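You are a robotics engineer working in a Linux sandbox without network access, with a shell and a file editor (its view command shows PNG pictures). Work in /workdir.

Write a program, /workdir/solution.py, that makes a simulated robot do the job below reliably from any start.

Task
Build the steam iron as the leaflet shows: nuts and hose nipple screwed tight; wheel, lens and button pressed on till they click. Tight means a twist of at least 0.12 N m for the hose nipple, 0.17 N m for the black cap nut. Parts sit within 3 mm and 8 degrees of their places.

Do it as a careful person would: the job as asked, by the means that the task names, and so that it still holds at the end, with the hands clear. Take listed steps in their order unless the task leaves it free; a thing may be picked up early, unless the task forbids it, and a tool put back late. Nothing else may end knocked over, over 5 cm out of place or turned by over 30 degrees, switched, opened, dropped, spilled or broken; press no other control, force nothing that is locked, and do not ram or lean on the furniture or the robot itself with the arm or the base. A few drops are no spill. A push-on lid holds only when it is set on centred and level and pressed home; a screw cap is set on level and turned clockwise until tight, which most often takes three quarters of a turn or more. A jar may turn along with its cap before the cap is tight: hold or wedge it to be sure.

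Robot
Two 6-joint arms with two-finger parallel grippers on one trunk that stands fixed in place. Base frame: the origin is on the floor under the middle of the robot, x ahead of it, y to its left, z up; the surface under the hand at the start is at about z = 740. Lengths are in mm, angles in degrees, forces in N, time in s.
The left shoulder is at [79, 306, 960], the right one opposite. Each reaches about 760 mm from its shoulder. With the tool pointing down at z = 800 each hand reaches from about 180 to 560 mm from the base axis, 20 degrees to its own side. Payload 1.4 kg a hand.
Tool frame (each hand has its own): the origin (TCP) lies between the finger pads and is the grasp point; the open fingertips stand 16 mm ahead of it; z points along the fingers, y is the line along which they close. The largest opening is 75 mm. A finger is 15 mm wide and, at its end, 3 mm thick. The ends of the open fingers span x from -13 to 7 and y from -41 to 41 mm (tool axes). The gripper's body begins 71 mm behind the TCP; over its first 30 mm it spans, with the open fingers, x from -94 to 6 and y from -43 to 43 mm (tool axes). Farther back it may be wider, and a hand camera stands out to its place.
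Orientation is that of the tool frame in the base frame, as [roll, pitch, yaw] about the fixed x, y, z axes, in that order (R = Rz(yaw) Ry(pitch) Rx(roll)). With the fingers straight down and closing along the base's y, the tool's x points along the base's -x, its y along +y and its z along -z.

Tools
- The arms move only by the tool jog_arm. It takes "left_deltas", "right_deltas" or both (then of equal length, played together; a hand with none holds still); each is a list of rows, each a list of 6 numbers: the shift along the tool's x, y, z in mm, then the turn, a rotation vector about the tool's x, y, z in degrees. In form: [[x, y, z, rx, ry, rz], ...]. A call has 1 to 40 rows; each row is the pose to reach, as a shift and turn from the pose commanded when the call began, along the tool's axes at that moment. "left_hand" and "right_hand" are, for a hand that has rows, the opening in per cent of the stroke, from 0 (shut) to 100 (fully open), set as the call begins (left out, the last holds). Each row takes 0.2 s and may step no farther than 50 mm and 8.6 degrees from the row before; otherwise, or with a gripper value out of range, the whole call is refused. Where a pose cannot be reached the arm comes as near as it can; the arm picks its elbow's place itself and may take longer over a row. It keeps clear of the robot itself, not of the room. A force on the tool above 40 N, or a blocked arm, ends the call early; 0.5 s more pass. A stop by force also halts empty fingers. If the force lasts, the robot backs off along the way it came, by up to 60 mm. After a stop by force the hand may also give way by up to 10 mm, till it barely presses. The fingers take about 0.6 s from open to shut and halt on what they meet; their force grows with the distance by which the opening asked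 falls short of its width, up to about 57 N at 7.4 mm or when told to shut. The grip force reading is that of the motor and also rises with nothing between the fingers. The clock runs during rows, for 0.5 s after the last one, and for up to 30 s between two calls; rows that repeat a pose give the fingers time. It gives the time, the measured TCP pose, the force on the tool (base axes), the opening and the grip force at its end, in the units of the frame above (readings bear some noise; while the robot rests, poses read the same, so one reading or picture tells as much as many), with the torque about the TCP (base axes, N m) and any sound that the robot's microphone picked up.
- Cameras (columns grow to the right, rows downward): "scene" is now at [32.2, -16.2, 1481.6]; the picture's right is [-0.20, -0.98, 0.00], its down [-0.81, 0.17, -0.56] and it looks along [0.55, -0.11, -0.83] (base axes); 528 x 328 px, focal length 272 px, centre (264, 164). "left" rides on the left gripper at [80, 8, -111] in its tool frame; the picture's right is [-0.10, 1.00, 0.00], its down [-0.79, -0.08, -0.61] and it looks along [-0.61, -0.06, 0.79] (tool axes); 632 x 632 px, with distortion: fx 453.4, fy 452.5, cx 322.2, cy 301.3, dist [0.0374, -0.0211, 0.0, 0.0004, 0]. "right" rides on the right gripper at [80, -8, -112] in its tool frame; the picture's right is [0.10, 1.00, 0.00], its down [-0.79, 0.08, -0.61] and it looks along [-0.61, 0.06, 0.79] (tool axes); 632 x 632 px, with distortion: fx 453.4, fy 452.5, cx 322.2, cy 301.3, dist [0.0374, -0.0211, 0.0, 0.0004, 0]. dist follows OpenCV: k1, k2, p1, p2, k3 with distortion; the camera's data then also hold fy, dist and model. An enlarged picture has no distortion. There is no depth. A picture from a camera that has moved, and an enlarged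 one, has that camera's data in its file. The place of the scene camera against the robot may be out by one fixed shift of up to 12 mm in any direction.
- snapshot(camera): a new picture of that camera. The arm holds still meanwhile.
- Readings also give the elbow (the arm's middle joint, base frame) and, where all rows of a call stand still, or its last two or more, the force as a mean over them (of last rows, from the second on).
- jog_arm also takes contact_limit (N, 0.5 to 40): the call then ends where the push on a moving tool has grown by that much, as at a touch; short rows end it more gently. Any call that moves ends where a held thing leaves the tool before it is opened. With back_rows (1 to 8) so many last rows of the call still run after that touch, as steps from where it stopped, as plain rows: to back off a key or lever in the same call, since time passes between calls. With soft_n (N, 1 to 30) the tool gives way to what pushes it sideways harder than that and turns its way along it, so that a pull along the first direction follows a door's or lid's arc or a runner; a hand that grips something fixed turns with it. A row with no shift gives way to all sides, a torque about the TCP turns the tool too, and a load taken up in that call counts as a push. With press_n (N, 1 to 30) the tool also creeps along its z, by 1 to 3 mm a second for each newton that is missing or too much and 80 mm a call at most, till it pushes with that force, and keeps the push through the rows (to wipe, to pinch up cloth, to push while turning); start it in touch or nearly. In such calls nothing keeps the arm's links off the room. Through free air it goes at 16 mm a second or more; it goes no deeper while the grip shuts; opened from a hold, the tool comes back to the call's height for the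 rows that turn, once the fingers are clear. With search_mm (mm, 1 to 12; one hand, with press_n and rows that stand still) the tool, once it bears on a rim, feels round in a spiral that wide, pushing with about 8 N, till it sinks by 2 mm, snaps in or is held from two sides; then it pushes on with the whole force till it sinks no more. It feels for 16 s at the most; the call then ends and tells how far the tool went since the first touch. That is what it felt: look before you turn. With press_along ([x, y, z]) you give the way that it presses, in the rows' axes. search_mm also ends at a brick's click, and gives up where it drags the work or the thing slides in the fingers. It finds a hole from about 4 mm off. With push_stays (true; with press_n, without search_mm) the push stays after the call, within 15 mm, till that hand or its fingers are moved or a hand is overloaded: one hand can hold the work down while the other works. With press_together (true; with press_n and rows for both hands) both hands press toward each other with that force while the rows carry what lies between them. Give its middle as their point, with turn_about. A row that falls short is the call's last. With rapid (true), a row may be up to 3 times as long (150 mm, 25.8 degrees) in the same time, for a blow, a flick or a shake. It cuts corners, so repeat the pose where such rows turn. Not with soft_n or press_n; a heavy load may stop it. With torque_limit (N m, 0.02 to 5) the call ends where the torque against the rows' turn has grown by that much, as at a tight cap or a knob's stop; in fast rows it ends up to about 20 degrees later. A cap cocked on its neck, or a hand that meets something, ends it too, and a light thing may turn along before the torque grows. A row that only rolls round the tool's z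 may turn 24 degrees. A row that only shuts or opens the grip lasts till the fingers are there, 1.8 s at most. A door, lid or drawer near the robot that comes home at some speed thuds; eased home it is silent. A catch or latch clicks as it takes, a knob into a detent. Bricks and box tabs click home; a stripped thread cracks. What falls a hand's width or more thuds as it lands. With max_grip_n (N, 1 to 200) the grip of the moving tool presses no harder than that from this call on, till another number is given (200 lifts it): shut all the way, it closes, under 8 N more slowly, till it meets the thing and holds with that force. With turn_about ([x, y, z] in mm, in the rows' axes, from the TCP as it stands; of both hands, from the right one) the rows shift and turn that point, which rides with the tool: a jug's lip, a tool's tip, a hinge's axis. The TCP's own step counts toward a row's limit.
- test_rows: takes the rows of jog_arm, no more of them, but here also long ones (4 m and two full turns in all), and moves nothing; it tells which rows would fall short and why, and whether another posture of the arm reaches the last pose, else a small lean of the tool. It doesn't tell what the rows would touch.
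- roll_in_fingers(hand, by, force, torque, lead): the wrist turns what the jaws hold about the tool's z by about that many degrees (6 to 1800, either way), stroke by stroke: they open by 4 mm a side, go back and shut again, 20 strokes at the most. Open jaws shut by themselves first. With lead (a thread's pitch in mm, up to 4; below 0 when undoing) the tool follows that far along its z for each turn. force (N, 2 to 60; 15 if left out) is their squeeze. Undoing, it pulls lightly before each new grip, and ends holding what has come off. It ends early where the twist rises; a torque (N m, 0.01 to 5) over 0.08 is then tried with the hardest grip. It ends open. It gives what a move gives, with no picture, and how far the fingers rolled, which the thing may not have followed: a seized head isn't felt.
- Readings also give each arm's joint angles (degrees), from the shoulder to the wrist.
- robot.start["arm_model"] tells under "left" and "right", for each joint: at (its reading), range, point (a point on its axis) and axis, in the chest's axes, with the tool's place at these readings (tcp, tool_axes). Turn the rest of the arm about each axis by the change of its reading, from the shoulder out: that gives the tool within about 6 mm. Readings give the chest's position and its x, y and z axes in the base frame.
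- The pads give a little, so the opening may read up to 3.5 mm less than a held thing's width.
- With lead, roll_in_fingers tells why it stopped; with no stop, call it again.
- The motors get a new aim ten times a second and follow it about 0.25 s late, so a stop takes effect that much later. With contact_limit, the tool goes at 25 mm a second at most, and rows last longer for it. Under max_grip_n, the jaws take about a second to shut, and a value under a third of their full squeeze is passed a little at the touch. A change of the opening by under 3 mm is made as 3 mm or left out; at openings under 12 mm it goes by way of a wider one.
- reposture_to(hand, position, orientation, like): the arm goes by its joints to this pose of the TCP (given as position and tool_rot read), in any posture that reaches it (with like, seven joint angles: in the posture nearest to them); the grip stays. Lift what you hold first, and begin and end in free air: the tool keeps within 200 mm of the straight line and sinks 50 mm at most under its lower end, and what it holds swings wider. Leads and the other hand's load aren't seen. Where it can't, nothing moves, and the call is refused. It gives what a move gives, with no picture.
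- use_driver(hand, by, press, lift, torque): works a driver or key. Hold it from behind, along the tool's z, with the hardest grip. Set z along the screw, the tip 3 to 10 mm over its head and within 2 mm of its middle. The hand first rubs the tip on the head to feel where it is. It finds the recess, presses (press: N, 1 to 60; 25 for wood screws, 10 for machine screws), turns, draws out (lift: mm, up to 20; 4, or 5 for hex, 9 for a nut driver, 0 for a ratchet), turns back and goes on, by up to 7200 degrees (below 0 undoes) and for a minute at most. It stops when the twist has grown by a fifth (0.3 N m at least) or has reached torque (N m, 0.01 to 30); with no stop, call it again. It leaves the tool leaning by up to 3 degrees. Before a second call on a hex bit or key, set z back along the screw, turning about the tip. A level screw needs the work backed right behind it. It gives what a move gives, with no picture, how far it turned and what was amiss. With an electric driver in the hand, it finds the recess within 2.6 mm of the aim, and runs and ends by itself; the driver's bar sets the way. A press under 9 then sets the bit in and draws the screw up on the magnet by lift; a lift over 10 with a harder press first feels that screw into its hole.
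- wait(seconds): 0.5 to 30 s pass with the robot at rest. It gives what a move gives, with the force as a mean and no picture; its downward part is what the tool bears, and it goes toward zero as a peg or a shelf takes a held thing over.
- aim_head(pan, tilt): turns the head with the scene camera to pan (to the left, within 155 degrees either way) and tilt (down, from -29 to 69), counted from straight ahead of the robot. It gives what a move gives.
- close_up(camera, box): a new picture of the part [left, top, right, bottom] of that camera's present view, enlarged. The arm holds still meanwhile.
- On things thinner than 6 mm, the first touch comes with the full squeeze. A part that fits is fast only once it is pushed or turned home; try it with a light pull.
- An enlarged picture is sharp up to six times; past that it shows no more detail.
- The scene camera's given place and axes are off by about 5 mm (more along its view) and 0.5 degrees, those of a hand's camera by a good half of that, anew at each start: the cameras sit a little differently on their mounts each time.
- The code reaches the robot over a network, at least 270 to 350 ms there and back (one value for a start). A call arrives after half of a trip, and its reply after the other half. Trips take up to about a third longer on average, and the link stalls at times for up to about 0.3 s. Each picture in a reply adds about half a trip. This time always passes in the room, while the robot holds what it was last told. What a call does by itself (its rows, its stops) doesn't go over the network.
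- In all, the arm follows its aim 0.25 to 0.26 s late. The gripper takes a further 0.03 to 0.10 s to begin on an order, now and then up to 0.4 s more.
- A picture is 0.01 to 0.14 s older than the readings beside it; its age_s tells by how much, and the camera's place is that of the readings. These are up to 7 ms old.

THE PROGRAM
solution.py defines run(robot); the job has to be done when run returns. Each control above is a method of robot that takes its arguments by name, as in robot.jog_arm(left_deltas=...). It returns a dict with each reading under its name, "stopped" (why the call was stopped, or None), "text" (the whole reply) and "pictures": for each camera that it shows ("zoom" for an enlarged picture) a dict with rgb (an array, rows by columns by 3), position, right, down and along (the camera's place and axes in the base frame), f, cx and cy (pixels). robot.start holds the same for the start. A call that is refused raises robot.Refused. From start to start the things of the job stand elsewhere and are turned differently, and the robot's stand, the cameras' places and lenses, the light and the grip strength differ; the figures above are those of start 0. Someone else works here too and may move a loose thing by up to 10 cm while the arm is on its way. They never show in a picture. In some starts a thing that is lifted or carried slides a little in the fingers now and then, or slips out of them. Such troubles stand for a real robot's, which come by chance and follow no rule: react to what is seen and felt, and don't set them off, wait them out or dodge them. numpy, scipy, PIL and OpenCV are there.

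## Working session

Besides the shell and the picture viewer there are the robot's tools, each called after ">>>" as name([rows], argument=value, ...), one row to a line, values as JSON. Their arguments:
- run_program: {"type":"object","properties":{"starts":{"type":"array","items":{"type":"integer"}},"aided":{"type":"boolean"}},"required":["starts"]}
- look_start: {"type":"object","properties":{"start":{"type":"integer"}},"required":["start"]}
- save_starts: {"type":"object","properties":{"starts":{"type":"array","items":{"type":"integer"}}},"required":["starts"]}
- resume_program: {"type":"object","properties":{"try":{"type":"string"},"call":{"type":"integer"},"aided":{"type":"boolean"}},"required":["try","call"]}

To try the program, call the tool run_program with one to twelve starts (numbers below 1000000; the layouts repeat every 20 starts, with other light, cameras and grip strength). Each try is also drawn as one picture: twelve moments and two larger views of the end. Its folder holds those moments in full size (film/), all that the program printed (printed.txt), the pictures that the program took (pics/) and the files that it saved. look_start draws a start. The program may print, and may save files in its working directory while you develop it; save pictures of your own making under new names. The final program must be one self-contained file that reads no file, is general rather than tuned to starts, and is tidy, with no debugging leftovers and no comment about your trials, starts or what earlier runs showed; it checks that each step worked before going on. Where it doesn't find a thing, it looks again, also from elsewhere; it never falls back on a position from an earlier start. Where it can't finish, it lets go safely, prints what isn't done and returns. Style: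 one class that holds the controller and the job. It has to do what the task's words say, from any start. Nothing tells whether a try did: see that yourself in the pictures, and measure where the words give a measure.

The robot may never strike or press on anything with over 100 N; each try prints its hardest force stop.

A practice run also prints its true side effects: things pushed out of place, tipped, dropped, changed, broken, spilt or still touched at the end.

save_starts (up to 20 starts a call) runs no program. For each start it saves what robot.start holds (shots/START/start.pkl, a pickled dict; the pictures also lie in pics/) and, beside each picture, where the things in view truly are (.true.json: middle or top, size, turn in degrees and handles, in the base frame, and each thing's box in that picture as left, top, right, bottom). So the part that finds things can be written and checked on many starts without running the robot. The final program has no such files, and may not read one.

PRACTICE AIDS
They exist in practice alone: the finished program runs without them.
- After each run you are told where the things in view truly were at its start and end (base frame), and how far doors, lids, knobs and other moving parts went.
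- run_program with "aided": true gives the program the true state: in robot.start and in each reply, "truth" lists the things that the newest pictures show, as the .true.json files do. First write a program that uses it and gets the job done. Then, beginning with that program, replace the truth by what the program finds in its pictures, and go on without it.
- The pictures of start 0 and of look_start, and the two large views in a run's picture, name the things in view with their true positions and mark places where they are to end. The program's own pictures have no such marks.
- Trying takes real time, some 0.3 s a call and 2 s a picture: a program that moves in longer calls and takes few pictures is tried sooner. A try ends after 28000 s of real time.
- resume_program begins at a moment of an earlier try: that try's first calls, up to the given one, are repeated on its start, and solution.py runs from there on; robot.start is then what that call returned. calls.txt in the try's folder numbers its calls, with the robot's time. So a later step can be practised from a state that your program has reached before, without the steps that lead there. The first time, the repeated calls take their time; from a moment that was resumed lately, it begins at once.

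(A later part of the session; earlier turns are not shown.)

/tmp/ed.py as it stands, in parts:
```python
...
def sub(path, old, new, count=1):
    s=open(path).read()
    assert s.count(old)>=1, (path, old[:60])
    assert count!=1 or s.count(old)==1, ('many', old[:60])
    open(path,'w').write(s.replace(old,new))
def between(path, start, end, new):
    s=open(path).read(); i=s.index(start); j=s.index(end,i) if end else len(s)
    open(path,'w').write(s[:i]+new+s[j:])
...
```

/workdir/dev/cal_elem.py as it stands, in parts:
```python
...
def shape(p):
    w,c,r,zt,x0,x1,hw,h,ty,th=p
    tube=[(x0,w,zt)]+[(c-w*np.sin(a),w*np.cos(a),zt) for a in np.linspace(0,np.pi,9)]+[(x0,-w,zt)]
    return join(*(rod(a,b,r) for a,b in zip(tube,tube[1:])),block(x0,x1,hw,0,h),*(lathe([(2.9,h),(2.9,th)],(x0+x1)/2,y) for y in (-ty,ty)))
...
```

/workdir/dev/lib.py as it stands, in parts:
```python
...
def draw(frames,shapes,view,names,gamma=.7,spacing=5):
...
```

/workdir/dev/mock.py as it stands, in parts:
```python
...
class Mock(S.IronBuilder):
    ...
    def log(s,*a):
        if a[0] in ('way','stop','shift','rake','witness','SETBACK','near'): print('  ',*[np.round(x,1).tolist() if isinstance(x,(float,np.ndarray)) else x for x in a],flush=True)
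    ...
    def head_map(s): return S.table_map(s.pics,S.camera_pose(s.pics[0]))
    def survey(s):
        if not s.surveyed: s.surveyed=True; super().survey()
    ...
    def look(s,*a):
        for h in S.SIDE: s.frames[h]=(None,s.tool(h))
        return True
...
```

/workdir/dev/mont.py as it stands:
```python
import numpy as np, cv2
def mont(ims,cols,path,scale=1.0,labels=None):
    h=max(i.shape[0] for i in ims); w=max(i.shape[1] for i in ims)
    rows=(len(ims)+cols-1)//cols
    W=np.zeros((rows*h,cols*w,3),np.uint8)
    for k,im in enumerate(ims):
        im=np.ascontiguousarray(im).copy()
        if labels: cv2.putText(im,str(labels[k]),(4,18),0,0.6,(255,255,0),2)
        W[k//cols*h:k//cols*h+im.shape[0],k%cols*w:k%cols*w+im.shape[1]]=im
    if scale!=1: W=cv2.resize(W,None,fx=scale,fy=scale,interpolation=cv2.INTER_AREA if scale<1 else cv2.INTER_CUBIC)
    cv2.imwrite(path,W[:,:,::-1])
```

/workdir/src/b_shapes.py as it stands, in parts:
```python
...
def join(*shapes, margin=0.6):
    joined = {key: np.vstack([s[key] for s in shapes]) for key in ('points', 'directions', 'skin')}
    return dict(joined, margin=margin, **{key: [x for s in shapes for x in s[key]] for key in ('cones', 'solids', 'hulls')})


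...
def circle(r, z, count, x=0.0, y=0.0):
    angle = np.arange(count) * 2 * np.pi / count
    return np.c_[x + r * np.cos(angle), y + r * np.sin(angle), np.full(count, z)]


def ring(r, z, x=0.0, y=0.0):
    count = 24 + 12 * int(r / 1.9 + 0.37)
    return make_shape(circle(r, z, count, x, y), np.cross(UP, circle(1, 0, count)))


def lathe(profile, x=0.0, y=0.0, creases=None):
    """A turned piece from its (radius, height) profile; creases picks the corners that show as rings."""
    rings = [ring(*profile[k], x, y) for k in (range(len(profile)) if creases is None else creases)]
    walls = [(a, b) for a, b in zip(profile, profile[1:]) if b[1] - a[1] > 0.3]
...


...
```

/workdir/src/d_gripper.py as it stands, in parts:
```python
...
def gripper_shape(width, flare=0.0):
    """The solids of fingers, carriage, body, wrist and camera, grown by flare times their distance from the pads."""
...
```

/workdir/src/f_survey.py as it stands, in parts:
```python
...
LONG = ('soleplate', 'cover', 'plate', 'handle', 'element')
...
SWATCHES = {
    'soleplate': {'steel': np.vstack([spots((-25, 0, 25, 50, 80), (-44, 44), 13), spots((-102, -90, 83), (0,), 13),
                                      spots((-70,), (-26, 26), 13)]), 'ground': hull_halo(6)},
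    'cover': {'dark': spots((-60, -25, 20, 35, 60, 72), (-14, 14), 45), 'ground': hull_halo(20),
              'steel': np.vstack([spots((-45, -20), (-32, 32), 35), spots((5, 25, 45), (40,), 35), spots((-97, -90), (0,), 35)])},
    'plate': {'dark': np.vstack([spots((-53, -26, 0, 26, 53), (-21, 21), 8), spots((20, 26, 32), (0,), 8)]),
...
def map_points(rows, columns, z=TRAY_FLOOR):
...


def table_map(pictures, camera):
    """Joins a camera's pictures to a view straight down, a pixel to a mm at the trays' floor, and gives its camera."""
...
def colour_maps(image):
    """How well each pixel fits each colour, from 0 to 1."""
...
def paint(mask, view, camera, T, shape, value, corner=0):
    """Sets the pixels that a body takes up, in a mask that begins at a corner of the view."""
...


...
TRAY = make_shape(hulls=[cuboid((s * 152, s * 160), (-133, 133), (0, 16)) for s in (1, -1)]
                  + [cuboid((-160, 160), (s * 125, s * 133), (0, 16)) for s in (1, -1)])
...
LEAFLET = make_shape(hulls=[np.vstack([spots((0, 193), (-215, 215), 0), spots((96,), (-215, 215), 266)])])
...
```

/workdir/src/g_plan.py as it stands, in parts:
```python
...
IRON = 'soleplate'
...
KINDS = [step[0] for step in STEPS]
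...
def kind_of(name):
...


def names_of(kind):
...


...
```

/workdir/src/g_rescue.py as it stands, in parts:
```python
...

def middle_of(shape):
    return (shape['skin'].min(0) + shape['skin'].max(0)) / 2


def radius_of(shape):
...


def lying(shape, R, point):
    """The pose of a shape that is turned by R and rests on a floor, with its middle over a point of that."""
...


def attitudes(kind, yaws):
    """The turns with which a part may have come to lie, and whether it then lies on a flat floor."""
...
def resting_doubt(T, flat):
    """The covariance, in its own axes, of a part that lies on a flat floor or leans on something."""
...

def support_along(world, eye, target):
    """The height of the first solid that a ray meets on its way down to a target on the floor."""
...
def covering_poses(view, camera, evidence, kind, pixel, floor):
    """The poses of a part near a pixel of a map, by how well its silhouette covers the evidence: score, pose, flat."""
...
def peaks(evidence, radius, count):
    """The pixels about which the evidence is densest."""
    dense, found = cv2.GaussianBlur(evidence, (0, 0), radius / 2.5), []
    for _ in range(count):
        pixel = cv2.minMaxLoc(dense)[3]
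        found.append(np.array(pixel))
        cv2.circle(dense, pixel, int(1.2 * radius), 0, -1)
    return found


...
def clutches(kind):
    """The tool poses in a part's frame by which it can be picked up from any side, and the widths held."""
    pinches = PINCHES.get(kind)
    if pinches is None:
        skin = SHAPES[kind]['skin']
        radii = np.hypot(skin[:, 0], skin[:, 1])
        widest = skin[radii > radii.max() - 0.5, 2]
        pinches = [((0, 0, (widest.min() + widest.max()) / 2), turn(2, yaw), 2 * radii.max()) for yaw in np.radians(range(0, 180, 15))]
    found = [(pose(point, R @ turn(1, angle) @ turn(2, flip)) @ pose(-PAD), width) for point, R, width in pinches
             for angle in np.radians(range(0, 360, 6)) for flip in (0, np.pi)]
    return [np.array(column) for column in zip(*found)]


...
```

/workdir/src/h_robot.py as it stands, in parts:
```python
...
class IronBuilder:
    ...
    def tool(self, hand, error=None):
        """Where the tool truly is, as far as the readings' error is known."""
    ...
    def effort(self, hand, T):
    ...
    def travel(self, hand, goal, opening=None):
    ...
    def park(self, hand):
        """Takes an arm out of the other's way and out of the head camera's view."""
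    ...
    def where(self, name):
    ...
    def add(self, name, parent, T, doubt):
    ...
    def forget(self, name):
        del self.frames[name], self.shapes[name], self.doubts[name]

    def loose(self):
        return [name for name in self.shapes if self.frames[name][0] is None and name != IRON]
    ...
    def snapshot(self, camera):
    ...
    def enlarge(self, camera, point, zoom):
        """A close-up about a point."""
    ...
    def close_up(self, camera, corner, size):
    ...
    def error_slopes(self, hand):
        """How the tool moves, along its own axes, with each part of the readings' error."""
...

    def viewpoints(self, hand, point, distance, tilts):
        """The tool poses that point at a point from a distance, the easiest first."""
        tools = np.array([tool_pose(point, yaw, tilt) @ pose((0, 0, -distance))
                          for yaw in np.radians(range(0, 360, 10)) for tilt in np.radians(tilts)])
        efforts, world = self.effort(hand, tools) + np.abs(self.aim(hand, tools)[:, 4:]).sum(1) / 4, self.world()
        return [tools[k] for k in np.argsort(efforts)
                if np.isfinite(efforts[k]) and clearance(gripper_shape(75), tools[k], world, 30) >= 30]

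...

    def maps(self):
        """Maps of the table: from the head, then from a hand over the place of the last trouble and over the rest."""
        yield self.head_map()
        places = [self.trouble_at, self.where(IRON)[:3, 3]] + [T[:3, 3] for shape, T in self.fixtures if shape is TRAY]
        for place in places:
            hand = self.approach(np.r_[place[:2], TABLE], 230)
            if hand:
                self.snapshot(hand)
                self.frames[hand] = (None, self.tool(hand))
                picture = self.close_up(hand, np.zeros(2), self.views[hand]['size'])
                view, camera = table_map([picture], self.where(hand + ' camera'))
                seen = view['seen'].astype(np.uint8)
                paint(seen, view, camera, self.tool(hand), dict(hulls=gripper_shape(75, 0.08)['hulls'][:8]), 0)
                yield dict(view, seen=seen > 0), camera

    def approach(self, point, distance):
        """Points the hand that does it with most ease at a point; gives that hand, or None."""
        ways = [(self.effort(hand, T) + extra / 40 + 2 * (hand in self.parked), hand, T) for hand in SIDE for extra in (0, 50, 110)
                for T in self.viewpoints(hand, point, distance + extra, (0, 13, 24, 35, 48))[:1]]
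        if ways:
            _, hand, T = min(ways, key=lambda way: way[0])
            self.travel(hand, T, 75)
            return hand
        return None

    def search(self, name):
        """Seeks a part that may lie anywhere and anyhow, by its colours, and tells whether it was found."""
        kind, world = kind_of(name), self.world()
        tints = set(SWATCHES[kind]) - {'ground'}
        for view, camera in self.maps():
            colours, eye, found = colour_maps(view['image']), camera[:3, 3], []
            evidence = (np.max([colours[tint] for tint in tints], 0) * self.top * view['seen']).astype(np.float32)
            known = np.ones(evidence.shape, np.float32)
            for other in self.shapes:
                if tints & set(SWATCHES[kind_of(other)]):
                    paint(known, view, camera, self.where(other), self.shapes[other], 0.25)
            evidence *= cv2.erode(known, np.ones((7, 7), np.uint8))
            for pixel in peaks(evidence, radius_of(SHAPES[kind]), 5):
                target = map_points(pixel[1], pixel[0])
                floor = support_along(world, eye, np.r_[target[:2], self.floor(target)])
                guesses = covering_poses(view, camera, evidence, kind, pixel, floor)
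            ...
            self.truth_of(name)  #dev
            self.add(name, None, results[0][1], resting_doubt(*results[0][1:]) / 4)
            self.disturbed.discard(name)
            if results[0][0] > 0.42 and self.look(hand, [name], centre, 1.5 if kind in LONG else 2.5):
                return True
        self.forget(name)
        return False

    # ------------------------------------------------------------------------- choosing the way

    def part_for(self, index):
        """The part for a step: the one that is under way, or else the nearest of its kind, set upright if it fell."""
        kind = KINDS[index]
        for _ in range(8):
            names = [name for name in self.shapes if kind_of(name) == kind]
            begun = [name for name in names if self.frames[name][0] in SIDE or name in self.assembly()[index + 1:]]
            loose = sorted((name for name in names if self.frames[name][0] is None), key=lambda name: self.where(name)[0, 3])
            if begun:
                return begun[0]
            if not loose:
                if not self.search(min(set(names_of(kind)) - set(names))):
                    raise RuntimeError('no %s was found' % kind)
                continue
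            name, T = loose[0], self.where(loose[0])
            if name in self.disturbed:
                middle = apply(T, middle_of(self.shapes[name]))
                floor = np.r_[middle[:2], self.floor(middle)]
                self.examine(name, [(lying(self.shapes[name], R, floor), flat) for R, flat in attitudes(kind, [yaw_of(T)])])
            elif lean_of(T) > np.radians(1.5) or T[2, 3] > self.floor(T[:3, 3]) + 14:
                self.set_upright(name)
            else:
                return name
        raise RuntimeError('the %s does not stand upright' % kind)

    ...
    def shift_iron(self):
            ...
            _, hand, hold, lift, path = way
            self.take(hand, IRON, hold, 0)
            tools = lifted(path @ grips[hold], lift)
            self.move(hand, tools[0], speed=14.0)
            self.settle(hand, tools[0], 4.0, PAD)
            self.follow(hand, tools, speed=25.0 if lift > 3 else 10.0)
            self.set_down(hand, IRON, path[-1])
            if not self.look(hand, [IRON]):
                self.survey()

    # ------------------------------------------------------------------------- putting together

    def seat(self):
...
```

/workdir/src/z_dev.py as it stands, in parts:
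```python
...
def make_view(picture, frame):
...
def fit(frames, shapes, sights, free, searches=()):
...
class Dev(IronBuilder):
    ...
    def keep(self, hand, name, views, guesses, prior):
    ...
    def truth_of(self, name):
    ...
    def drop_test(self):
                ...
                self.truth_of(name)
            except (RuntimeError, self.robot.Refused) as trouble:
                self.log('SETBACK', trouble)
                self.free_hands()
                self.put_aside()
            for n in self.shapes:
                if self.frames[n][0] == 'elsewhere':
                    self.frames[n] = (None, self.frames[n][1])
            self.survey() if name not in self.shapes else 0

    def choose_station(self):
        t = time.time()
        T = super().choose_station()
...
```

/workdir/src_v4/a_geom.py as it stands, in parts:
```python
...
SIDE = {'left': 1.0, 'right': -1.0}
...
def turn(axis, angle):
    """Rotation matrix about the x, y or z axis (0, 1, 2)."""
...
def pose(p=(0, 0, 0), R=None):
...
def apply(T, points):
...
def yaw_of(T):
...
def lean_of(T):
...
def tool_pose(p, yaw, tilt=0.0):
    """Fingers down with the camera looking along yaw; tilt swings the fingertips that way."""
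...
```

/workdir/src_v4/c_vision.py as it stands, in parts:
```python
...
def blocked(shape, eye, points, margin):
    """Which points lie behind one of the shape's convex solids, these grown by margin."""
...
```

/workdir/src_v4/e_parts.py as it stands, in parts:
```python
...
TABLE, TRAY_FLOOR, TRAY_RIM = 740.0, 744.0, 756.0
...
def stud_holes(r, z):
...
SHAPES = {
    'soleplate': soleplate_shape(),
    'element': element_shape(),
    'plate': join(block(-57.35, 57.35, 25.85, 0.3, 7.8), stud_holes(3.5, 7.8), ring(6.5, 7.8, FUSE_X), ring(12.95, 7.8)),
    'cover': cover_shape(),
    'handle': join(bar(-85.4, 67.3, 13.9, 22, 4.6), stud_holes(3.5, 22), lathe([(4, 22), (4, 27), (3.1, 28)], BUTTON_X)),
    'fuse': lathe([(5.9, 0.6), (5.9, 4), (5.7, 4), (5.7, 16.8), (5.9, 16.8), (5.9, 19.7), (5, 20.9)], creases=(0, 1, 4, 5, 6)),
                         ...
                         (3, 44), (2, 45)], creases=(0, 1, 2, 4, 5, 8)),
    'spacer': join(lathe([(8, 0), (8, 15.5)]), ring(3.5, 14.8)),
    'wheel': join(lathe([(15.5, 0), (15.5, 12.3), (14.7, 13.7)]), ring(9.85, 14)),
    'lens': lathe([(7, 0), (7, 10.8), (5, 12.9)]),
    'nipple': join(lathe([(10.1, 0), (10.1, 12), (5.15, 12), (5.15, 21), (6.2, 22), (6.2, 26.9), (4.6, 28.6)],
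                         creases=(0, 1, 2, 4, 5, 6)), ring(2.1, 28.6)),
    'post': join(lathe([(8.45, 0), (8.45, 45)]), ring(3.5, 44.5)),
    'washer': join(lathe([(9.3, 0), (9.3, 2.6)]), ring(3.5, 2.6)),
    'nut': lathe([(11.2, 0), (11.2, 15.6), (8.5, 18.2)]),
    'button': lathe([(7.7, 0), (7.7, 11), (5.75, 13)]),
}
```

```bash
cd /workdir && cat dev/lib.py; cat > dev/exam.py <<'EOF'
from lib import *
def load(run,s,k):
    d=f'/workdir/runs/{int(run):03d}_start{s}'; L=pickle.load(open(f'{d}/exam{int(k):02d}.pkl','rb'))
    files=[f for f in sorted(glob.glob(d+'/pics/*.png'),key=lambda f:int(f.split('/')[-1].split('_')[0])) if not f.split('/')[-1].startswith('000_')]
    V=[make_view(dict(src,rgb=cv2.imread(files[src['index']])[...,::-1]),fr) for src,fr in L['views']]
    shapes={n:SHAPES[kind_of(n)] for n in L['names']}; shapes[L['hand']]=gripper_shape(75)
    return dict(L,V=V,shapes=shapes)
def evaluate(L,guesses=None):
    name,hand,views=L['name'],L['hand'],L['V']; out=[]
    for T,flat in guesses or L['guesses']:
        frames,support,_=fit({**L['frames'],name:(None,T)},L['shapes'],[(v,name) for v in views],{hand:L['prior'],name:resting_doubt(T,flat)},[(v,[name]) for v in views])
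        share=sum(s*c/(c+15) for s,c in support)/len(views)
        out.append((share,frames,flat,support))
    return sorted(out,key=lambda r:-r[0])
def tile(L,frames):
    ims=[draw(frames,L['shapes'],v,[L['name']]) for v in L['V']]
    return np.hstack([np.pad(i,((0,max(632-i.shape[0],0)),(0,0),(0,0)))[:632] for i in ims])
if __name__=='__main__':
    ims=[];lab=[]
    for a in sys.argv[3:]:
        run,s,ks=a.split(':')
        for k in ks.split(','):
            L=load(run,s,k); t=time.time(); R=evaluate(L)
            print(s,k,L['name'],'%.1fs'%(time.time()-t),[(round(r[0],2),round(np.degrees(lean_of(r[1][L['name']][1]))),bool(r[2])) for r in R[:6]])
            ims.append(tile(L,R[0][1])); lab.append(f'{s}:{k}')
    mont(ims,int(sys.argv[2]),'/tmp/a.png',float(sys.argv[1]),lab)
EOF
cd dev && python3 exam.py 0.7 1 18:2:19 18:15:4,5
```

```text
import sys,glob,pickle,json,time
sys.path.insert(0,'/workdir/dev')
for f in sorted(glob.glob('/workdir/src/[a-g]_*.py')): exec(compile(open(f).read(),f,'exec'),globals())
from mont import mont
np.set_printoptions(precision=2,suppress=True,linewidth=200)
def cam_pose(p):
    U,_,V=np.linalg.svd(np.c_[p['right'],p['down'],p['along']]); return pose(p['position'],U@V)
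def read_pose(r,h): return pose(r[h+'_position'],Rotation.from_euler('xyz',r[h+'_tool_rot'],degrees=True).as_matrix())
def undist(p):
    if 'dist' not in p: return p
    K=np.array([[p['f'],0,p['cx']-.5],[0,p['fy'],p['cy']-.5],[0,0,1]]); q=dict(p); q['rgb']=cv2.undistort(p['rgb'],K,np.array(p['dist'])); del q['dist']; return q
def draw(frames,shapes,view,names,gamma=.7,spacing=5):
    im=(255*(np.clip(view['image'],0,255)/255)**gamma).astype('u1')
    for n in names:
        e=model_edges(frames,shapes,view,n,spacing)
        if not len(e[0]): continue
        uv,nr,_,_=edge_geometry(frames,view,n,*e); o,c=edge_candidates(view,uv,nr,3); ok=((np.abs(o)<1.5)*c).max(1)>0.05
        for (u,v),k in zip(uv,ok): cv2.circle(im,(int(round(u*16)),int(round(v*16))),14,(0,255,0) if k else (255,0,255),-1,cv2.LINE_AA,4)
    return im
2 19 nipple 9 5.0s [(0.51, 148, False), (0.51, 152, False), (0.48, 155, False), (0.39, 59, False), (0.32, 90, True), (0.31, 90, True)]
15 4 handle 12 4.4s [(0.73, 170, False), (0.65, 20, False), (0.64, 13, False), (0.63, 18, False), (0.63, 9, False), (0.62, 10, False)]
15 5 handle 12 6.3s [(0.53, 152, False), (0.5, 97, False), (0.46, 28, False), (0.45, 28, False), (0.45, 28, False), (0.45, 28, False)]
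```

View /tmp/a.png

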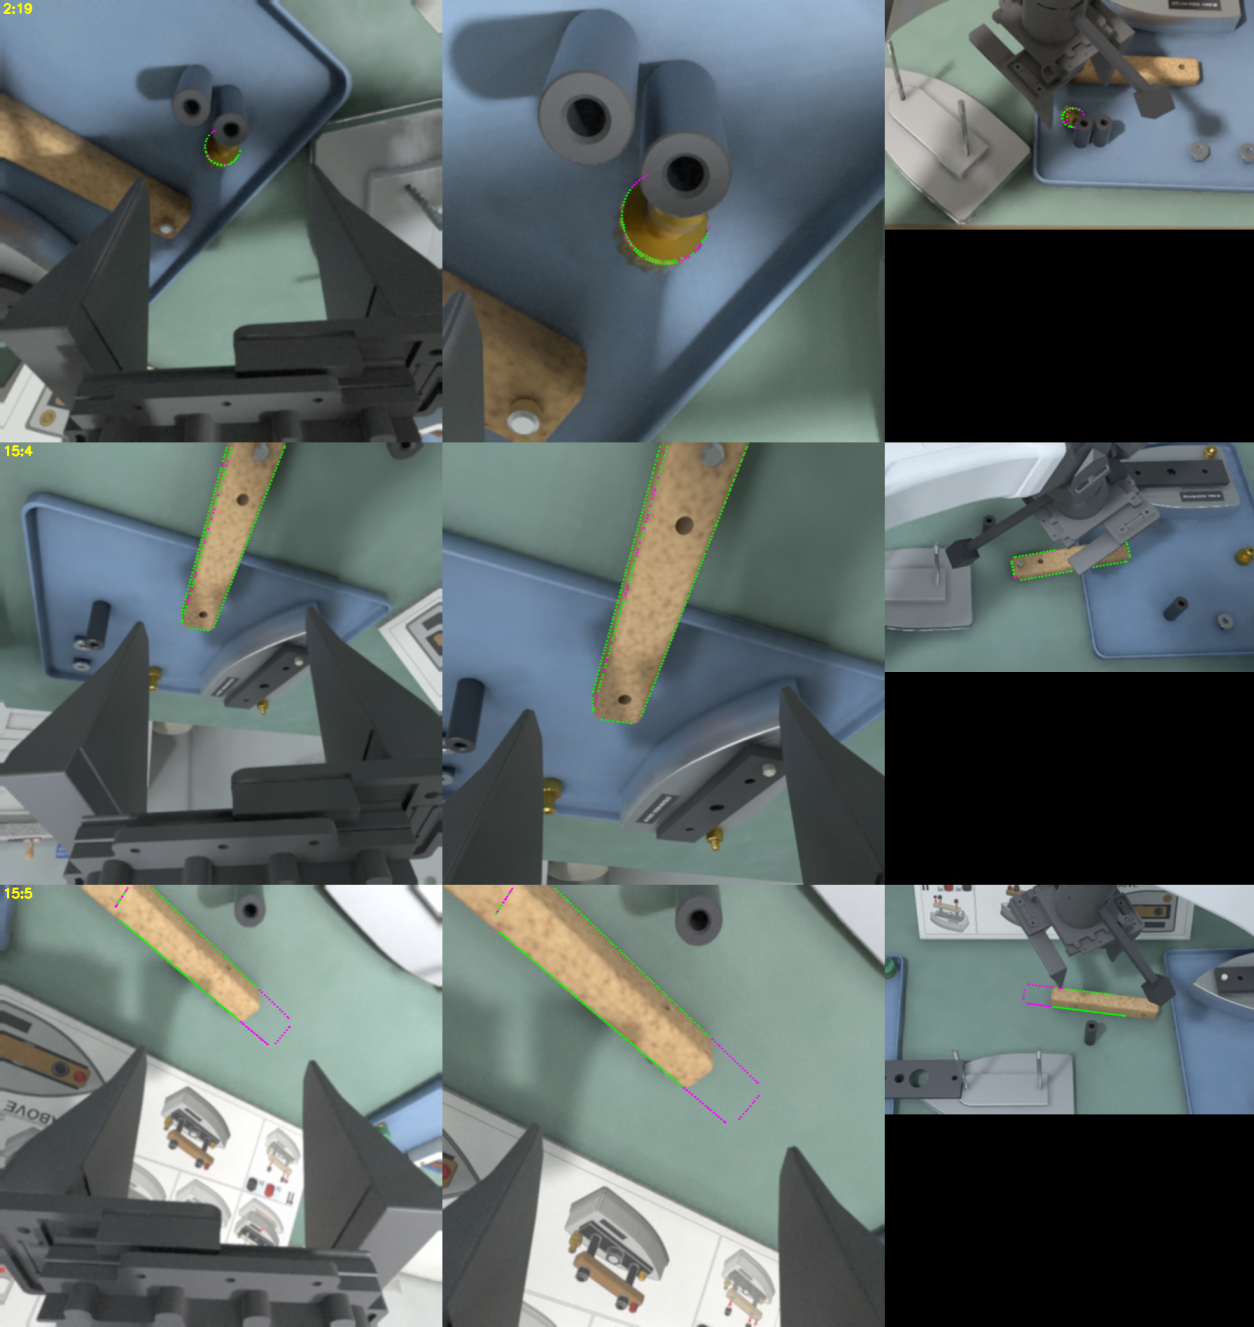

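```bash
cd /workdir/dev && python3 exam.py 0.7 1 18:15:6,8,1 18:2:3
```

```text
15 6 button 17 3.9s [(0.51, 89, False), (0.5, 90, True), (0.5, 90, True), (0.5, 90, True), (0.49, 90, True), (0.49, 90, True)]
15 8 nut 16 4.6s [(0.49, 90, True), (0.48, 90, True), (0.48, 90, True), (0.48, 90, True), (0.47, 90, True), (0.4, 90, True)]
15 1 post 11 2.5s [(0.57, 90, True), (0.57, 90, True), (0.57, 90, True), (0.55, 84, False), (0.55, 87, False), (0.43, 55, False)]
2 3 thermostat 3 6.6s [(0.61, 90, True), (0.61, 90, True), (0.6, 90, True), (0.6, 90, True), (0.6, 91, False), (0.45, 133, False)]
```

View /tmp/a.png

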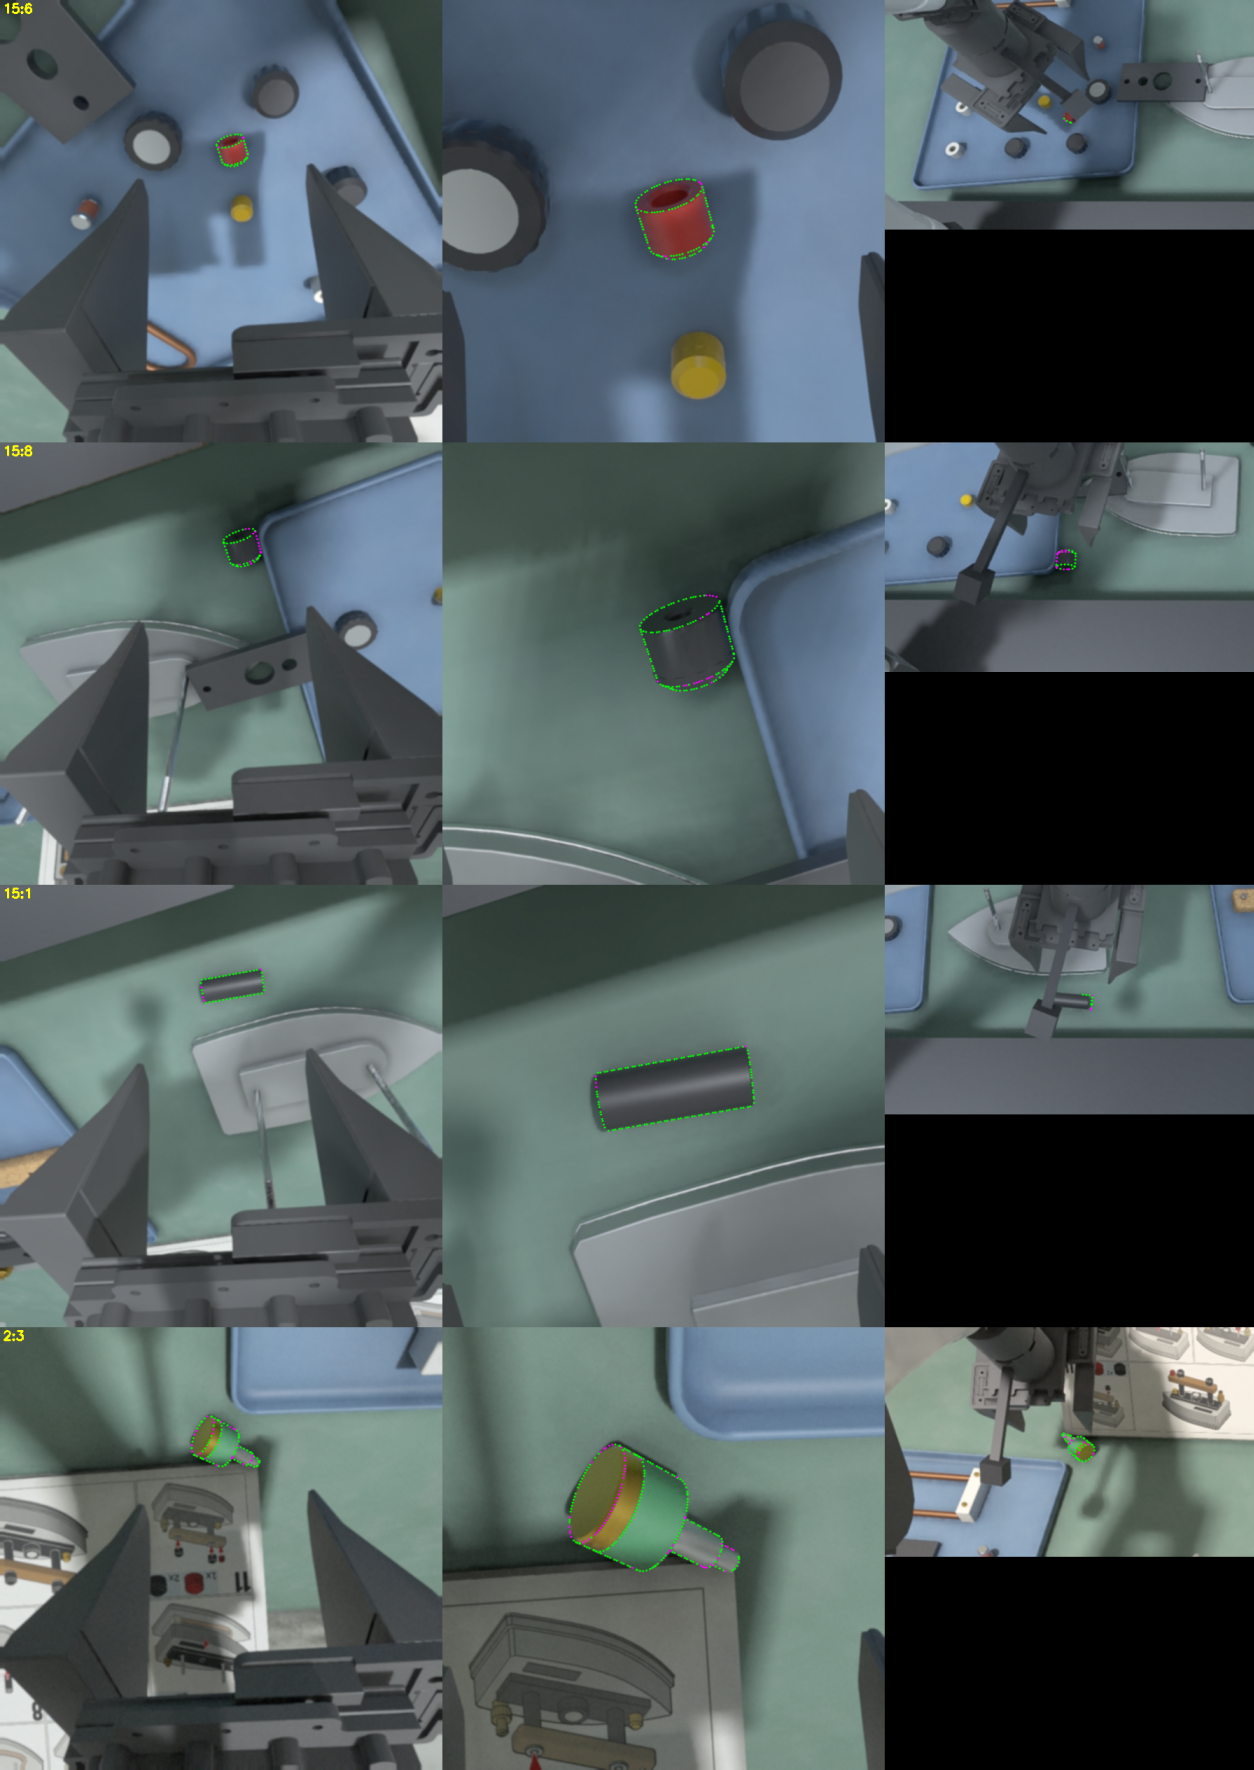

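```bash
cd /workdir && cp -r src src_v5 && cat /tmp/ed.py && python3 - <<'EOF'
import sys; sys.path.insert(0,'/tmp')
from ed import *
E='/workdir/src/e_parts.py'
sub(E,"stud_holes(3.5, 22), lathe([(4, 22)","stud_holes(3.5, 22), stud_holes(3.5, 0),\n                   lathe([(4, 22)")
sub(E,"ring(9.85, 14)),","ring(9.85, 14), ring(3.2, 0)),")
sub(E,"'lens': lathe([(7, 0), (7, 10.8), (5, 12.9)]),","'lens': join(lathe([(7, 0), (7, 10.8), (5, 12.9)]), ring(4.2, 0)),")
sub(E,"ring(2.1, 28.6)),","ring(2.1, 28.6), ring(4.2, 0)),")
sub(E,"'nut': lathe([(11.2, 0), (11.2, 15.6), (8.5, 18.2)]),","'nut': join(lathe([(11.2, 0), (11.2, 15.6), (8.5, 18.2)]), ring(3.3, 0)),")
sub(E,"'button': lathe([(7.7, 0), (7.7, 11), (5.75, 13)]),","'button': join(lathe([(7.7, 0), (7.7, 11), (5.75, 13)]), ring(4.2, 0)),")
sub(E,"ring(3.5, 14.8)),","ring(3.5, 14.8), ring(3.5, 0)),")
sub(E,"ring(3.5, 44.5)),","ring(3.5, 44.5), ring(3.5, 0)),")
sub(E,"ring(3.5, 2.6)),","ring(3.5, 2.6), ring(3.5, 0)),")
EOF
cat > dev/exam2.py <<'EOF'
from exam import *
for a in sys.argv[1:]:
    run,s,ks=a.split(':')
    for k in ks.split(','):
        L=load(run,s,k); R=evaluate(L)
        S=np.array([r[3] for r in R]); usual=np.median(S[:,:,1],0)
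        print(s,k,L['name'],usual)
        for base in (None,0.2,0.3):
            sc=[r[0] for r in R] if base is None else base+((S[:,:,0]-base)*S[:,:,1]/(usual+15)).mean(1)
            o=np.argsort(sc)[::-1]; seen=[];out=[]
            for i in o:
                l=round(np.degrees(lean_of(R[i][1][L['name']][1])))
                key=(round(l/12),bool(R[i][2]))
                if key not in seen: seen.append(key); out.append('%.2f:%d%s'%(sc[i],l,'F'*int(R[i][2])))
            print('   ',base,out[:7])
EOF
cd dev; python3 exam2.py 18:2:1,2,3,4,5,6,9,15,18,19 18:15:1,2,3,4,5,6,7,8
```

```text
import re
def sub(path, old, new, count=1):
    s=open(path).read()
    assert s.count(old)>=1, (path, old[:60])
    assert count!=1 or s.count(old)==1, ('many', old[:60])
    open(path,'w').write(s.replace(old,new))
def between(path, start, end, new):
    s=open(path).read(); i=s.index(start); j=s.index(end,i) if end else len(s)
    open(path,'w').write(s[:i]+new+s[j:])
H='/workdir/src/h_robot.py'; G='/workdir/src/g_plan.py'; Z='/workdir/src/z_dev.py'; F='/workdir/src/f_survey.py'; V='/workdir/src/c_vision.py'; A='/workdir/src/a_geom.py'
2 1 nut 16 [ 76. 178.  48.]
    None ['0.58:0', '0.57:0F', '0.50:180F', '0.48:16', '0.45:163', '0.45:160', '0.43:20']
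    0.2 ['0.67:0', '0.66:0F', '0.53:16', '0.52:180F', '0.49:20', '0.47:163', '0.46:160']
    0.3 ['0.67:0', '0.66:0F', '0.54:180F', '0.54:16', '0.50:20', '0.49:163', '0.48:160']
2 2 post 11 [ 49.5 118.   10. ]
    None ['0.45:2', '0.43:0F', '0.34:90F', '0.25:33', '0.25:89', '0.23:68', '0.21:9']
    0.2 ['0.49:2', '0.47:0F', '0.40:90F', '0.34:33', '0.33:89', '0.29:71', '0.27:9']
    0.3 ['0.54:2', '0.52:0F', '0.43:90F', '0.39:33', '0.33:71', '0.31:89', '0.30:9']
2 3 thermostat 3 [106.  241.   62.5]
    None ['0.61:90F', '0.60:91', '0.45:133', '0.43:140', '0.43:89', '0.38:41', '0.35:30']
    0.2 ['0.63:90F', '0.61:91', '0.44:89', '0.43:41', '0.41:133', '0.40:140', '0.39:30']
    0.3 ['0.64:90F', '0.63:91', '0.46:89', '0.45:133', '0.44:140', '0.43:41', '0.40:30']
2 4 thermostat 3 [109. 246.  64.]
    None ['0.56:90F', '0.54:93', '0.32:129', '0.29:11', '0.28:60', '0.28:150', '0.27:71']
    0.2 ['0.56:93', '0.55:90F', '0.34:129', '0.32:11', '0.30:71', '0.30:150', '0.29:60']
    0.3 ['0.57:90F', '0.57:93', '0.35:129', '0.33:11', '0.32:60', '0.31:150', '0.30:71']
2 5 thermostat 3 [105. 240.  68.]
    None ['0.63:0F', '0.62:0', '0.55:179', '0.53:159', '0.52:163', '0.45:20', '0.39:180F']
    0.2 ['0.71:0F', '0.70:0', '0.52:179', '0.46:163', '0.45:159', '0.44:20', '0.39:180F']
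    0.3 ['0.71:0F', '0.70:0', '0.55:179', '0.50:163', '0.49:159', '0.46:20', '0.41:180F']
2 6 spacer 5 [27.5 66.5 18.5]
    None ['0.31:82', '0.27:57', '0.27:39', '0.23:47', '0.22:70', '0.21:25', '0.21:90F']
    0.2 ['0.34:82', '0.33:57', '0.32:39', '0.29:47', '0.28:70', '0.27:90F', '0.27:25']
    0.3 ['0.40:82', '0.37:57', '0.36:39', '0.35:47', '0.33:25', '0.33:70', '0.30:15']
2 9 spacer 5 [39.  92.5  0. ]
    None ['0.31:28', '0.29:77', '0.29:83', '0.27:64', '0.26:15', '0.19:90F', '0.19:38']
    0.2 ['0.44:28', '0.39:77', '0.38:83', '0.35:64', '0.33:15', '0.29:38', '0.29:90F']
    0.3 ['0.47:28', '0.43:77', '0.43:83', '0.40:64', '0.39:15', '0.33:90F', '0.33:38']
2 15 spacer 5 [40.5 96.   0. ]
    None ['0.33:33', '0.21:72', '0.19:24', '0.19:90F', '0.18:63', '0.17:0F', '0.12:7']
    0.2 ['0.46:33', '0.31:72', '0.29:24', '0.28:90F', '0.28:63', '0.26:0F', '0.22:7']
    0.3 ['0.50:33', '0.35:72', '0.33:90F', '0.33:24', '0.32:63', '0.31:0F', '0.27:7']
2 18 spacer 5 [ 46.5 110.5  28. ]
    None ['0.50:27', '0.46:43', '0.42:41', '0.40:0F', '0.33:12', '0.30:90F', '0.25:66']
    0.2 ['0.52:27', '0.50:43', '0.46:41', '0.45:0F', '0.41:12', '0.34:90F', '0.30:66']
    0.3 ['0.55:27', '0.52:43', '0.49:41', '0.48:0F', '0.42:12', '0.37:90F', '0.33:66']
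2 19 nipple 9 [ 71.5 162.5  48. ]
    None ['0.48:155', '0.39:59', '0.35:113', '0.33:128', '0.32:90F', '0.30:180F', '0.30:9']
    0.2 ['0.42:155', '0.39:113', '0.35:59', '0.35:9', '0.35:128', '0.34:18', '0.33:3']
    0.3 ['0.47:155', '0.40:59', '0.40:113', '0.38:128', '0.36:90F', '0.35:9', '0.35:180F']
15 1 post 11 [ 54.5 135.   17.5]
    None ['0.58:90F', '0.55:84', '0.43:55', '0.32:74', '0.26:9', '0.26:45', '0.22:30']
    0.2 ['0.60:87', '0.59:90F', '0.47:55', '0.37:74', '0.31:45', '0.30:9', '0.26:30']
    0.3 ['0.64:87', '0.63:90F', '0.50:55', '0.40:74', '0.35:9', '0.33:45', '0.32:30']
15 2 post 11 [ 65.  158.   18.5]
    None ['0.62:0F', '0.62:1', '0.37:19', '0.32:77', '0.30:90F', '0.28:61']
    0.2 ['0.68:1', '0.67:0F', '0.43:19', '0.36:77', '0.35:61', '0.34:90F']
    0.3 ['0.70:1', '0.70:0F', '0.45:19', '0.39:77', '0.37:90F', '0.37:61']
15 3 plate 1 [291. 435. 100.]
    None ['0.69:5', '0.65:0F', '0.38:16', '0.26:98', '0.25:77', '0.16:80']
    0.2 ['0.71:4', '0.62:0F', '0.37:16', '0.26:77', '0.25:101', '0.19:80']
    0.3 ['0.72:4', '0.64:0F', '0.40:16', '0.30:98', '0.28:77', '0.22:80']
15 4 handle 12 [189.5 280.   84. ]
    None ['0.65:20', '0.64:13', '0.61:84', '0.60:97', '0.60:176', '0.57:0F', '0.54:36']
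    0.2 ['0.74:20', '0.72:13', '0.65:97', '0.63:84', '0.59:0F', '0.59:176', '0.47:36']
    0.3 ['0.73:20', '0.71:13', '0.65:97', '0.64:84', '0.60:176', '0.60:0F', '0.51:36']
15 5 handle 12 [176. 257.  93.]
    None ['0.50:158', '0.46:28', '0.45:37', '0.44:100', '0.43:61', '0.38:0F', '0.37:11']
    0.2 ['0.55:28', '0.55:158', '0.47:61', '0.43:37', '0.42:100', '0.40:0F', '0.39:11']
    0.3 ['0.54:158', '0.53:28', '0.47:61', '0.46:37', '0.45:100', '0.41:0F', '0.40:11']
15 6 button 17 [ 56. 132.   4.]
    None ['0.47:90F', '0.45:90', '0.39:81', '0.38:18', '0.35:0F', '0.34:66', '0.34:162']
    0.2 ['0.57:90F', '0.55:90', '0.47:18', '0.45:81', '0.45:66', '0.44:0F', '0.41:162']
    0.3 ['0.59:90F', '0.58:90', '0.50:18', '0.49:81', '0.46:0F', '0.46:66', '0.45:162']
15 7 button 17 [ 58. 138.   7.]
    None ['0.57:0F', '0.56:0', '0.48:179', '0.48:180F', '0.42:17', '0.41:90F', '0.39:83']
    0.2 ['0.66:0F', '0.66:0', '0.55:180F', '0.55:179', '0.51:17', '0.49:90F', '0.47:83']
    0.3 ['0.68:0F', '0.68:0', '0.58:180F', '0.58:179', '0.54:17', '0.52:90F', '0.50:83']
15 8 nut 16 [ 61. 143.  37.]
    None ['0.48:90F', '0.43:90', '0.34:112', '0.32:159', '0.31:25', '0.31:121', '0.30:17']
    0.2 ['0.54:90F', '0.48:90', '0.38:112', '0.38:25', '0.36:17', '0.35:121', '0.35:159']
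    0.3 ['0.55:90F', '0.50:90', '0.40:112', '0.38:25', '0.38:159', '0.37:121', '0.37:17']
```

```bash
cd /workdir && python3 - <<'EOF'
import sys; sys.path.insert(0,'/tmp')
from ed import *
R='/workdir/src/g_rescue.py'
between(H,"    def maps(self):","    # ------------------------------------------------------------------------- choosing the way",'''    def maps(self):
        """Maps of the table: from the head, then from a hand over the place of the last trouble and over the rest."""
        yield self.head_map()
        places = [self.trouble_at, self.where(IRON)[:3, 3]] + [T[:3, 3] for shape, T in self.fixtures if shape is TRAY]
        for place in places:
            hand = self.approach(np.r_[place[:2], TABLE], 200)
            if hand:
                self.snapshot(hand)
                self.frames[hand] = (None, self.tool(hand))
                picture = self.close_up(hand, np.zeros(2), self.views[hand]['size'])
                view, camera = table_map([picture], self.where(hand + ' camera'))
                seen = view['seen'].astype(np.uint8)
                paint(seen, view, camera, self.tool(hand), dict(hulls=gripper_shape(75, 0.08)['hulls'][:8]), 0)
                yield dict(view, seen=seen > 0), camera

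    def approach(self, point, distance, without=()):
        """Gives the hand that does it with most ease a free view of a point; gives that hand, or None."""
        ways, world = [], self.world(without)
        for hand, extra in itertools.product(SIDE, (0, 50, 110)):
            for T in self.viewpoints(hand, point, distance + extra, (0, 13, 24, 35, 48), (distance + extra) / 2 - 24)[:40]:
                eye = apply(T, self.frames[hand + ' camera'][1][:3, 3])
                hidden = blocked(world, eye, point + circle(10, 6, 6), 0).mean()
                ways.append((self.effort(hand, T) + extra / 40 + 2 * (hand in self.parked) + 12 * hidden, hand, T))
        if ways:
            _, hand, T = min(ways, key=lambda way: way[0])
            self.travel(hand, T, 75)
            return hand
        return None

    def search(self, name):
        """Seeks a part that may lie anywhere and anyhow, by its colours, and tells whether it was found."""
        kind, world, refuted = kind_of(name), self.world(), []
        for view, camera in self.maps():
            colours, eye, found = colour_maps(view['image']), camera[:3, 3], []
            evidence = np.max([colours[tint] for tint in tints_of(kind)], 0) * self.top * view['seen']
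            known = np.ones(evidence.shape, np.float32)
            for other in self.shapes:
                if tints_of(kind) & tints_of(kind_of(other)):
                    paint(known, view, camera, self.where(other), self.shapes[other], 0.2)
            for shape, T in self.fixtures:
                if shape is LEAFLET:
                    paint(known, view, camera, T, shape, 0)
            evidence = (evidence * cv2.erode(known, np.ones((9, 9), np.uint8))).astype(np.float32)
            for pixel in peaks(evidence, radius_of(SHAPES[kind]), 8):
                target = map_points(pixel[1], pixel[0])
                floor = support_along(world, eye, np.r_[target[:2], self.floor(target)])
                guesses = covering_poses(view, camera, evidence, kind, pixel, floor)
                found.append((guesses[0][0] - np.linalg.norm((target - self.trouble_at)[:2]) / 2000, guesses))
            self.log('search', name, [(round(float(score), 2), guesses[0][1][:3, 3].round().tolist()) for score, guesses in found])  #dev
            for score, guesses in sorted(found, key=lambda found: -found[0])[:4]:
                place = apply(guesses[0][1], middle_of(SHAPES[kind]))
                if score > 0.08 and sum(np.linalg.norm(place - other) < 25 for other in refuted) < 2:
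                    if self.examine(name, [guess[1:] for guess in guesses[:60]]):
                        return True
                    refuted.append(place)
        return False

    def examine(self, name, guesses):
        """Looks at a loose part from nearby, finds which of the guessed poses it has, and tells whether it is there."""
        kind, shape = kind_of(name), SHAPES[kind_of(name)]
        self.add(name, None, guesses[0][0], resting_doubt(*guesses[0]))
        self.disturbed.discard(name)
        centre, zoom = apply(guesses[0][0], middle_of(shape)), 1.5 if kind in LONG else 2.5
        hand = self.approach(centre, 45 + radius_of(shape), [name])
        if hand:
            self.frames.update({arm: (None, self.tool(arm)) for arm in SIDE})
            self.snapshot(hand)
            views = [self.views[hand], self.enlarge(hand, centre, zoom), self.enlarge('scene', centre, 4)]
            prior = self.error_slopes(hand) @ self.error_doubt[hand] @ self.error_slopes(hand).T
            self.keep(hand, name, views, guesses, prior)  #dev
            fits = [fit({**self.frames, name: (None, T)}, {**self.shapes, hand: gripper_shape(75)}, [(view, name) for view in views],
                        {hand: prior, name: resting_doubt(T, flat)}, [(view, [name]) for view in views]) for T, flat in guesses]
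            shares, counts = np.moveaxis([support for _, support, _ in fits], 2, 0)
            scores = 0.2 + ((shares - 0.2) * counts / (np.median(counts, 0) + 15)).mean(1)
            scores += [0.04 * (flat + (T[2, 2] > 0.85) - (T[2, 2] < -0.85 and kind in LONG)) for T, flat in guesses]
            T, flat = fits[scores.argmax()][0][name][1], guesses[scores.argmax()][1]
            self.log('examine', name, ['%.2f:%d%s' % (scores[k], np.degrees(lean_of(fits[k][0][name][1])), 'F' * int(guesses[k][1])) for k in np.argsort(-scores)[:9]], T[:3, 2:].T)  #dev
            self.truth_of(name)  #dev
            self.add(name, None, T, resting_doubt(T, flat) / 4)
            if scores.max() > 0.49 and self.look(hand, [name], centre, zoom):
                return True
        self.trouble_at = centre if np.linalg.norm(centre - self.trouble_at) < 1 else self.trouble_at
        self.forget(name)
        return False

''')
sub(H,"        self.trouble_at = centre if np.linalg.norm(centre - self.trouble_at) < 1 else self.trouble_at\n","")
sub(H,'''    def viewpoints(self, hand, point, distance, tilts):
        """The tool poses that point at a point from a distance, the easiest first."""
        tools = np.array([tool_pose(point, yaw, tilt) @ pose((0, 0, -distance))''','''    def viewpoints(self, hand, point, distance, tilts, aside=0):
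        """The tool poses that point at a point from a distance, or so far aside of it, the easiest first."""
        tools = np.array([tool_pose(point, yaw, tilt) @ pose((aside, 0, -distance))''')
sub(H,'''            if name in self.disturbed:
                middle = apply(T, middle_of(self.shapes[name]))
                floor = np.r_[middle[:2], self.floor(middle)]
                self.examine(name, [(lying(self.shapes[name], R, floor), flat) for R, flat in attitudes(kind, [yaw_of(T)])])
''','''            if name in self.disturbed:
                self.trouble_at = middle = apply(T, middle_of(self.shapes[name]))
                floor = np.r_[middle[:2], self.floor(middle)]
                if lean_of(T) < 0.8:
                    self.examine(name, [(lying(self.shapes[name], R, floor), flat) for R, flat in attitudes(kind, [yaw_of(T)])])
                else:
                    self.forget(name)
''')
sub(H,"        del self.frames[name], self.shapes[name], self.doubts[name]\n","        del self.frames[name], self.shapes[name], self.doubts[name]\n        self.disturbed.discard(name)\n")
sub(R,'''def middle_of(shape):''','''def tints_of(kind):
    """The colours that a part may show in some light."""
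    tints = set(SWATCHES[kind]) - {'ground'}
    return tints.union(*(pair for pair in ({'steel', 'white'}, {'dark', 'black'}) if pair & tints))


def middle_of(shape):''')
sub(R,'''2 * radii.max()) for yaw in np.radians(range(0, 180, 15))]
''','''2 * radii.max()) for yaw in np.radians(range(0, 180, 15))]
        pinches += [(middle_of(SHAPES[kind]), turn(0, np.pi / 2), np.ptp(skin[:, 2]))] * (kind != 'washer')
''')
sub(R,"        cv2.circle(dense, pixel, int(1.2 * radius), 0, -1)","        cv2.circle(dense, pixel, int(1.2 * radius) + 8, 0, -1)")
sub(H,'''                    self.survey()
                    if setbacks and''','''                    self.survey()
                    if setbacks in (2, 4):
                        self.disturbed |= set(names_of(KINDS[self.done])) & set(self.loose())
                    if setbacks and''')
sub(Z,'''            self.survey() if name not in self.shapes else 0
''','''            self.survey() if name not in self.shapes else 0
        for hand in SIDE:
            self.park(hand)
''')
EOF
grep -n "skin" src/b_shapes.py | head -3; cat dev/mock.py | head -80
```

```text
12:    solids, skin = [], [np.zeros((0, 3))]
21:                skin.append(np.linspace(a, b, int(np.linalg.norm(b - a) / 4) + 2))
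22:    skin = np.vstack(skin)
# kinematic dry run of the whole job on saved survey maps
import sys,pickle,glob,time,os; sys.path.insert(0,'/workdir'); os.chdir('/tmp')
import solution as S, numpy as np
class R:
    class Refused(Exception): pass
class Mock(S.IronBuilder):
    w={'left':75.,'right':75.}; n=0; surveyed=False; want=0
    def log(s,*a):
        if a[0] in ('way','stop','shift','rake','witness','SETBACK','near'): print('  ',*[np.round(x,1).tolist() if isinstance(x,(float,np.ndarray)) else x for x in a],flush=True)
    def begin(s): pass
    def prepare(s):
        for h in S.SIDE: s.frames[h]=(None,s.tool(h)); s.frames[h+' camera']=(h,S.inverse(s.read(h))@S.camera_pose(s.robot.start['pictures'][h]))
        s.frames['scene camera']=(None,S.camera_pose(s.robot.start['pictures']['scene']))
    def head_map(s): return S.table_map(s.pics,S.camera_pose(s.pics[0]))
    def survey(s):
        if not s.surveyed: s.surveyed=True; super().survey()
    def drive(s,hand,goals,opening=None,**k):
        q=np.array(goals); world=s.world()
        if len(q)>12:
            room=min(min([S.clearance(S.gripper_shape(20),S.forward(hand,a),world,20)]) for a in q)
            if room<8: s.log('near',hand,len(q),float(room))
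        s.angles[hand]=goals[-1]; s.parked.discard(hand); s.watching.discard(hand)
        if opening is not None: s.w[hand]=opening
        return {'stopped':None,hand+'_ft_torque':[0,0,1.],hand+'_gripper_force':1}
    def width(s,hand): return s.w[hand]
    def take(s,hand,name,hold,spin): s.want=S.holds(S.kind_of(name))[1][hold]; super().take(hand,name,hold,spin)
    def set_fingers(s,hand,o): s.w[hand]=max(o,s.want)
    def look(s,*a):
        for h in S.SIDE: s.frames[h]=(None,s.tool(h))
        return True
    def examine(s,name,g): print('   examine',name,s.where(name)[:3,3].round(),round(np.degrees(S.yaw_of(s.where(name))))); s.disturbed.discard(name); return True
    def push(s,*a,**k): s.snapped=True
    def tighten(s,name):
        h=super().tighten(name); s.frames[name]=(S.IRON,S.pose(S.STEPS[s.done][1])); return h
for f in sorted(glob.glob('/workdir/runs/007_start*/data.pkl')):
    k=int(f.split('start')[1].split('/')[0])
    if str(k) not in sys.argv[1:]: continue
    r=R(); r.start=pickle.load(open(f'/workdir/shots/{k}/start.pkl','rb')); j=Mock(r)
    for h in S.SIDE: j.error_doubt[h]*=.01
    j.pics=[p for n,p in pickle.load(open(f,'rb'))[0].items() if n!='full']; print('==',k); t=time.time(); j.build(); print('cpu',time.time()-t)
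```

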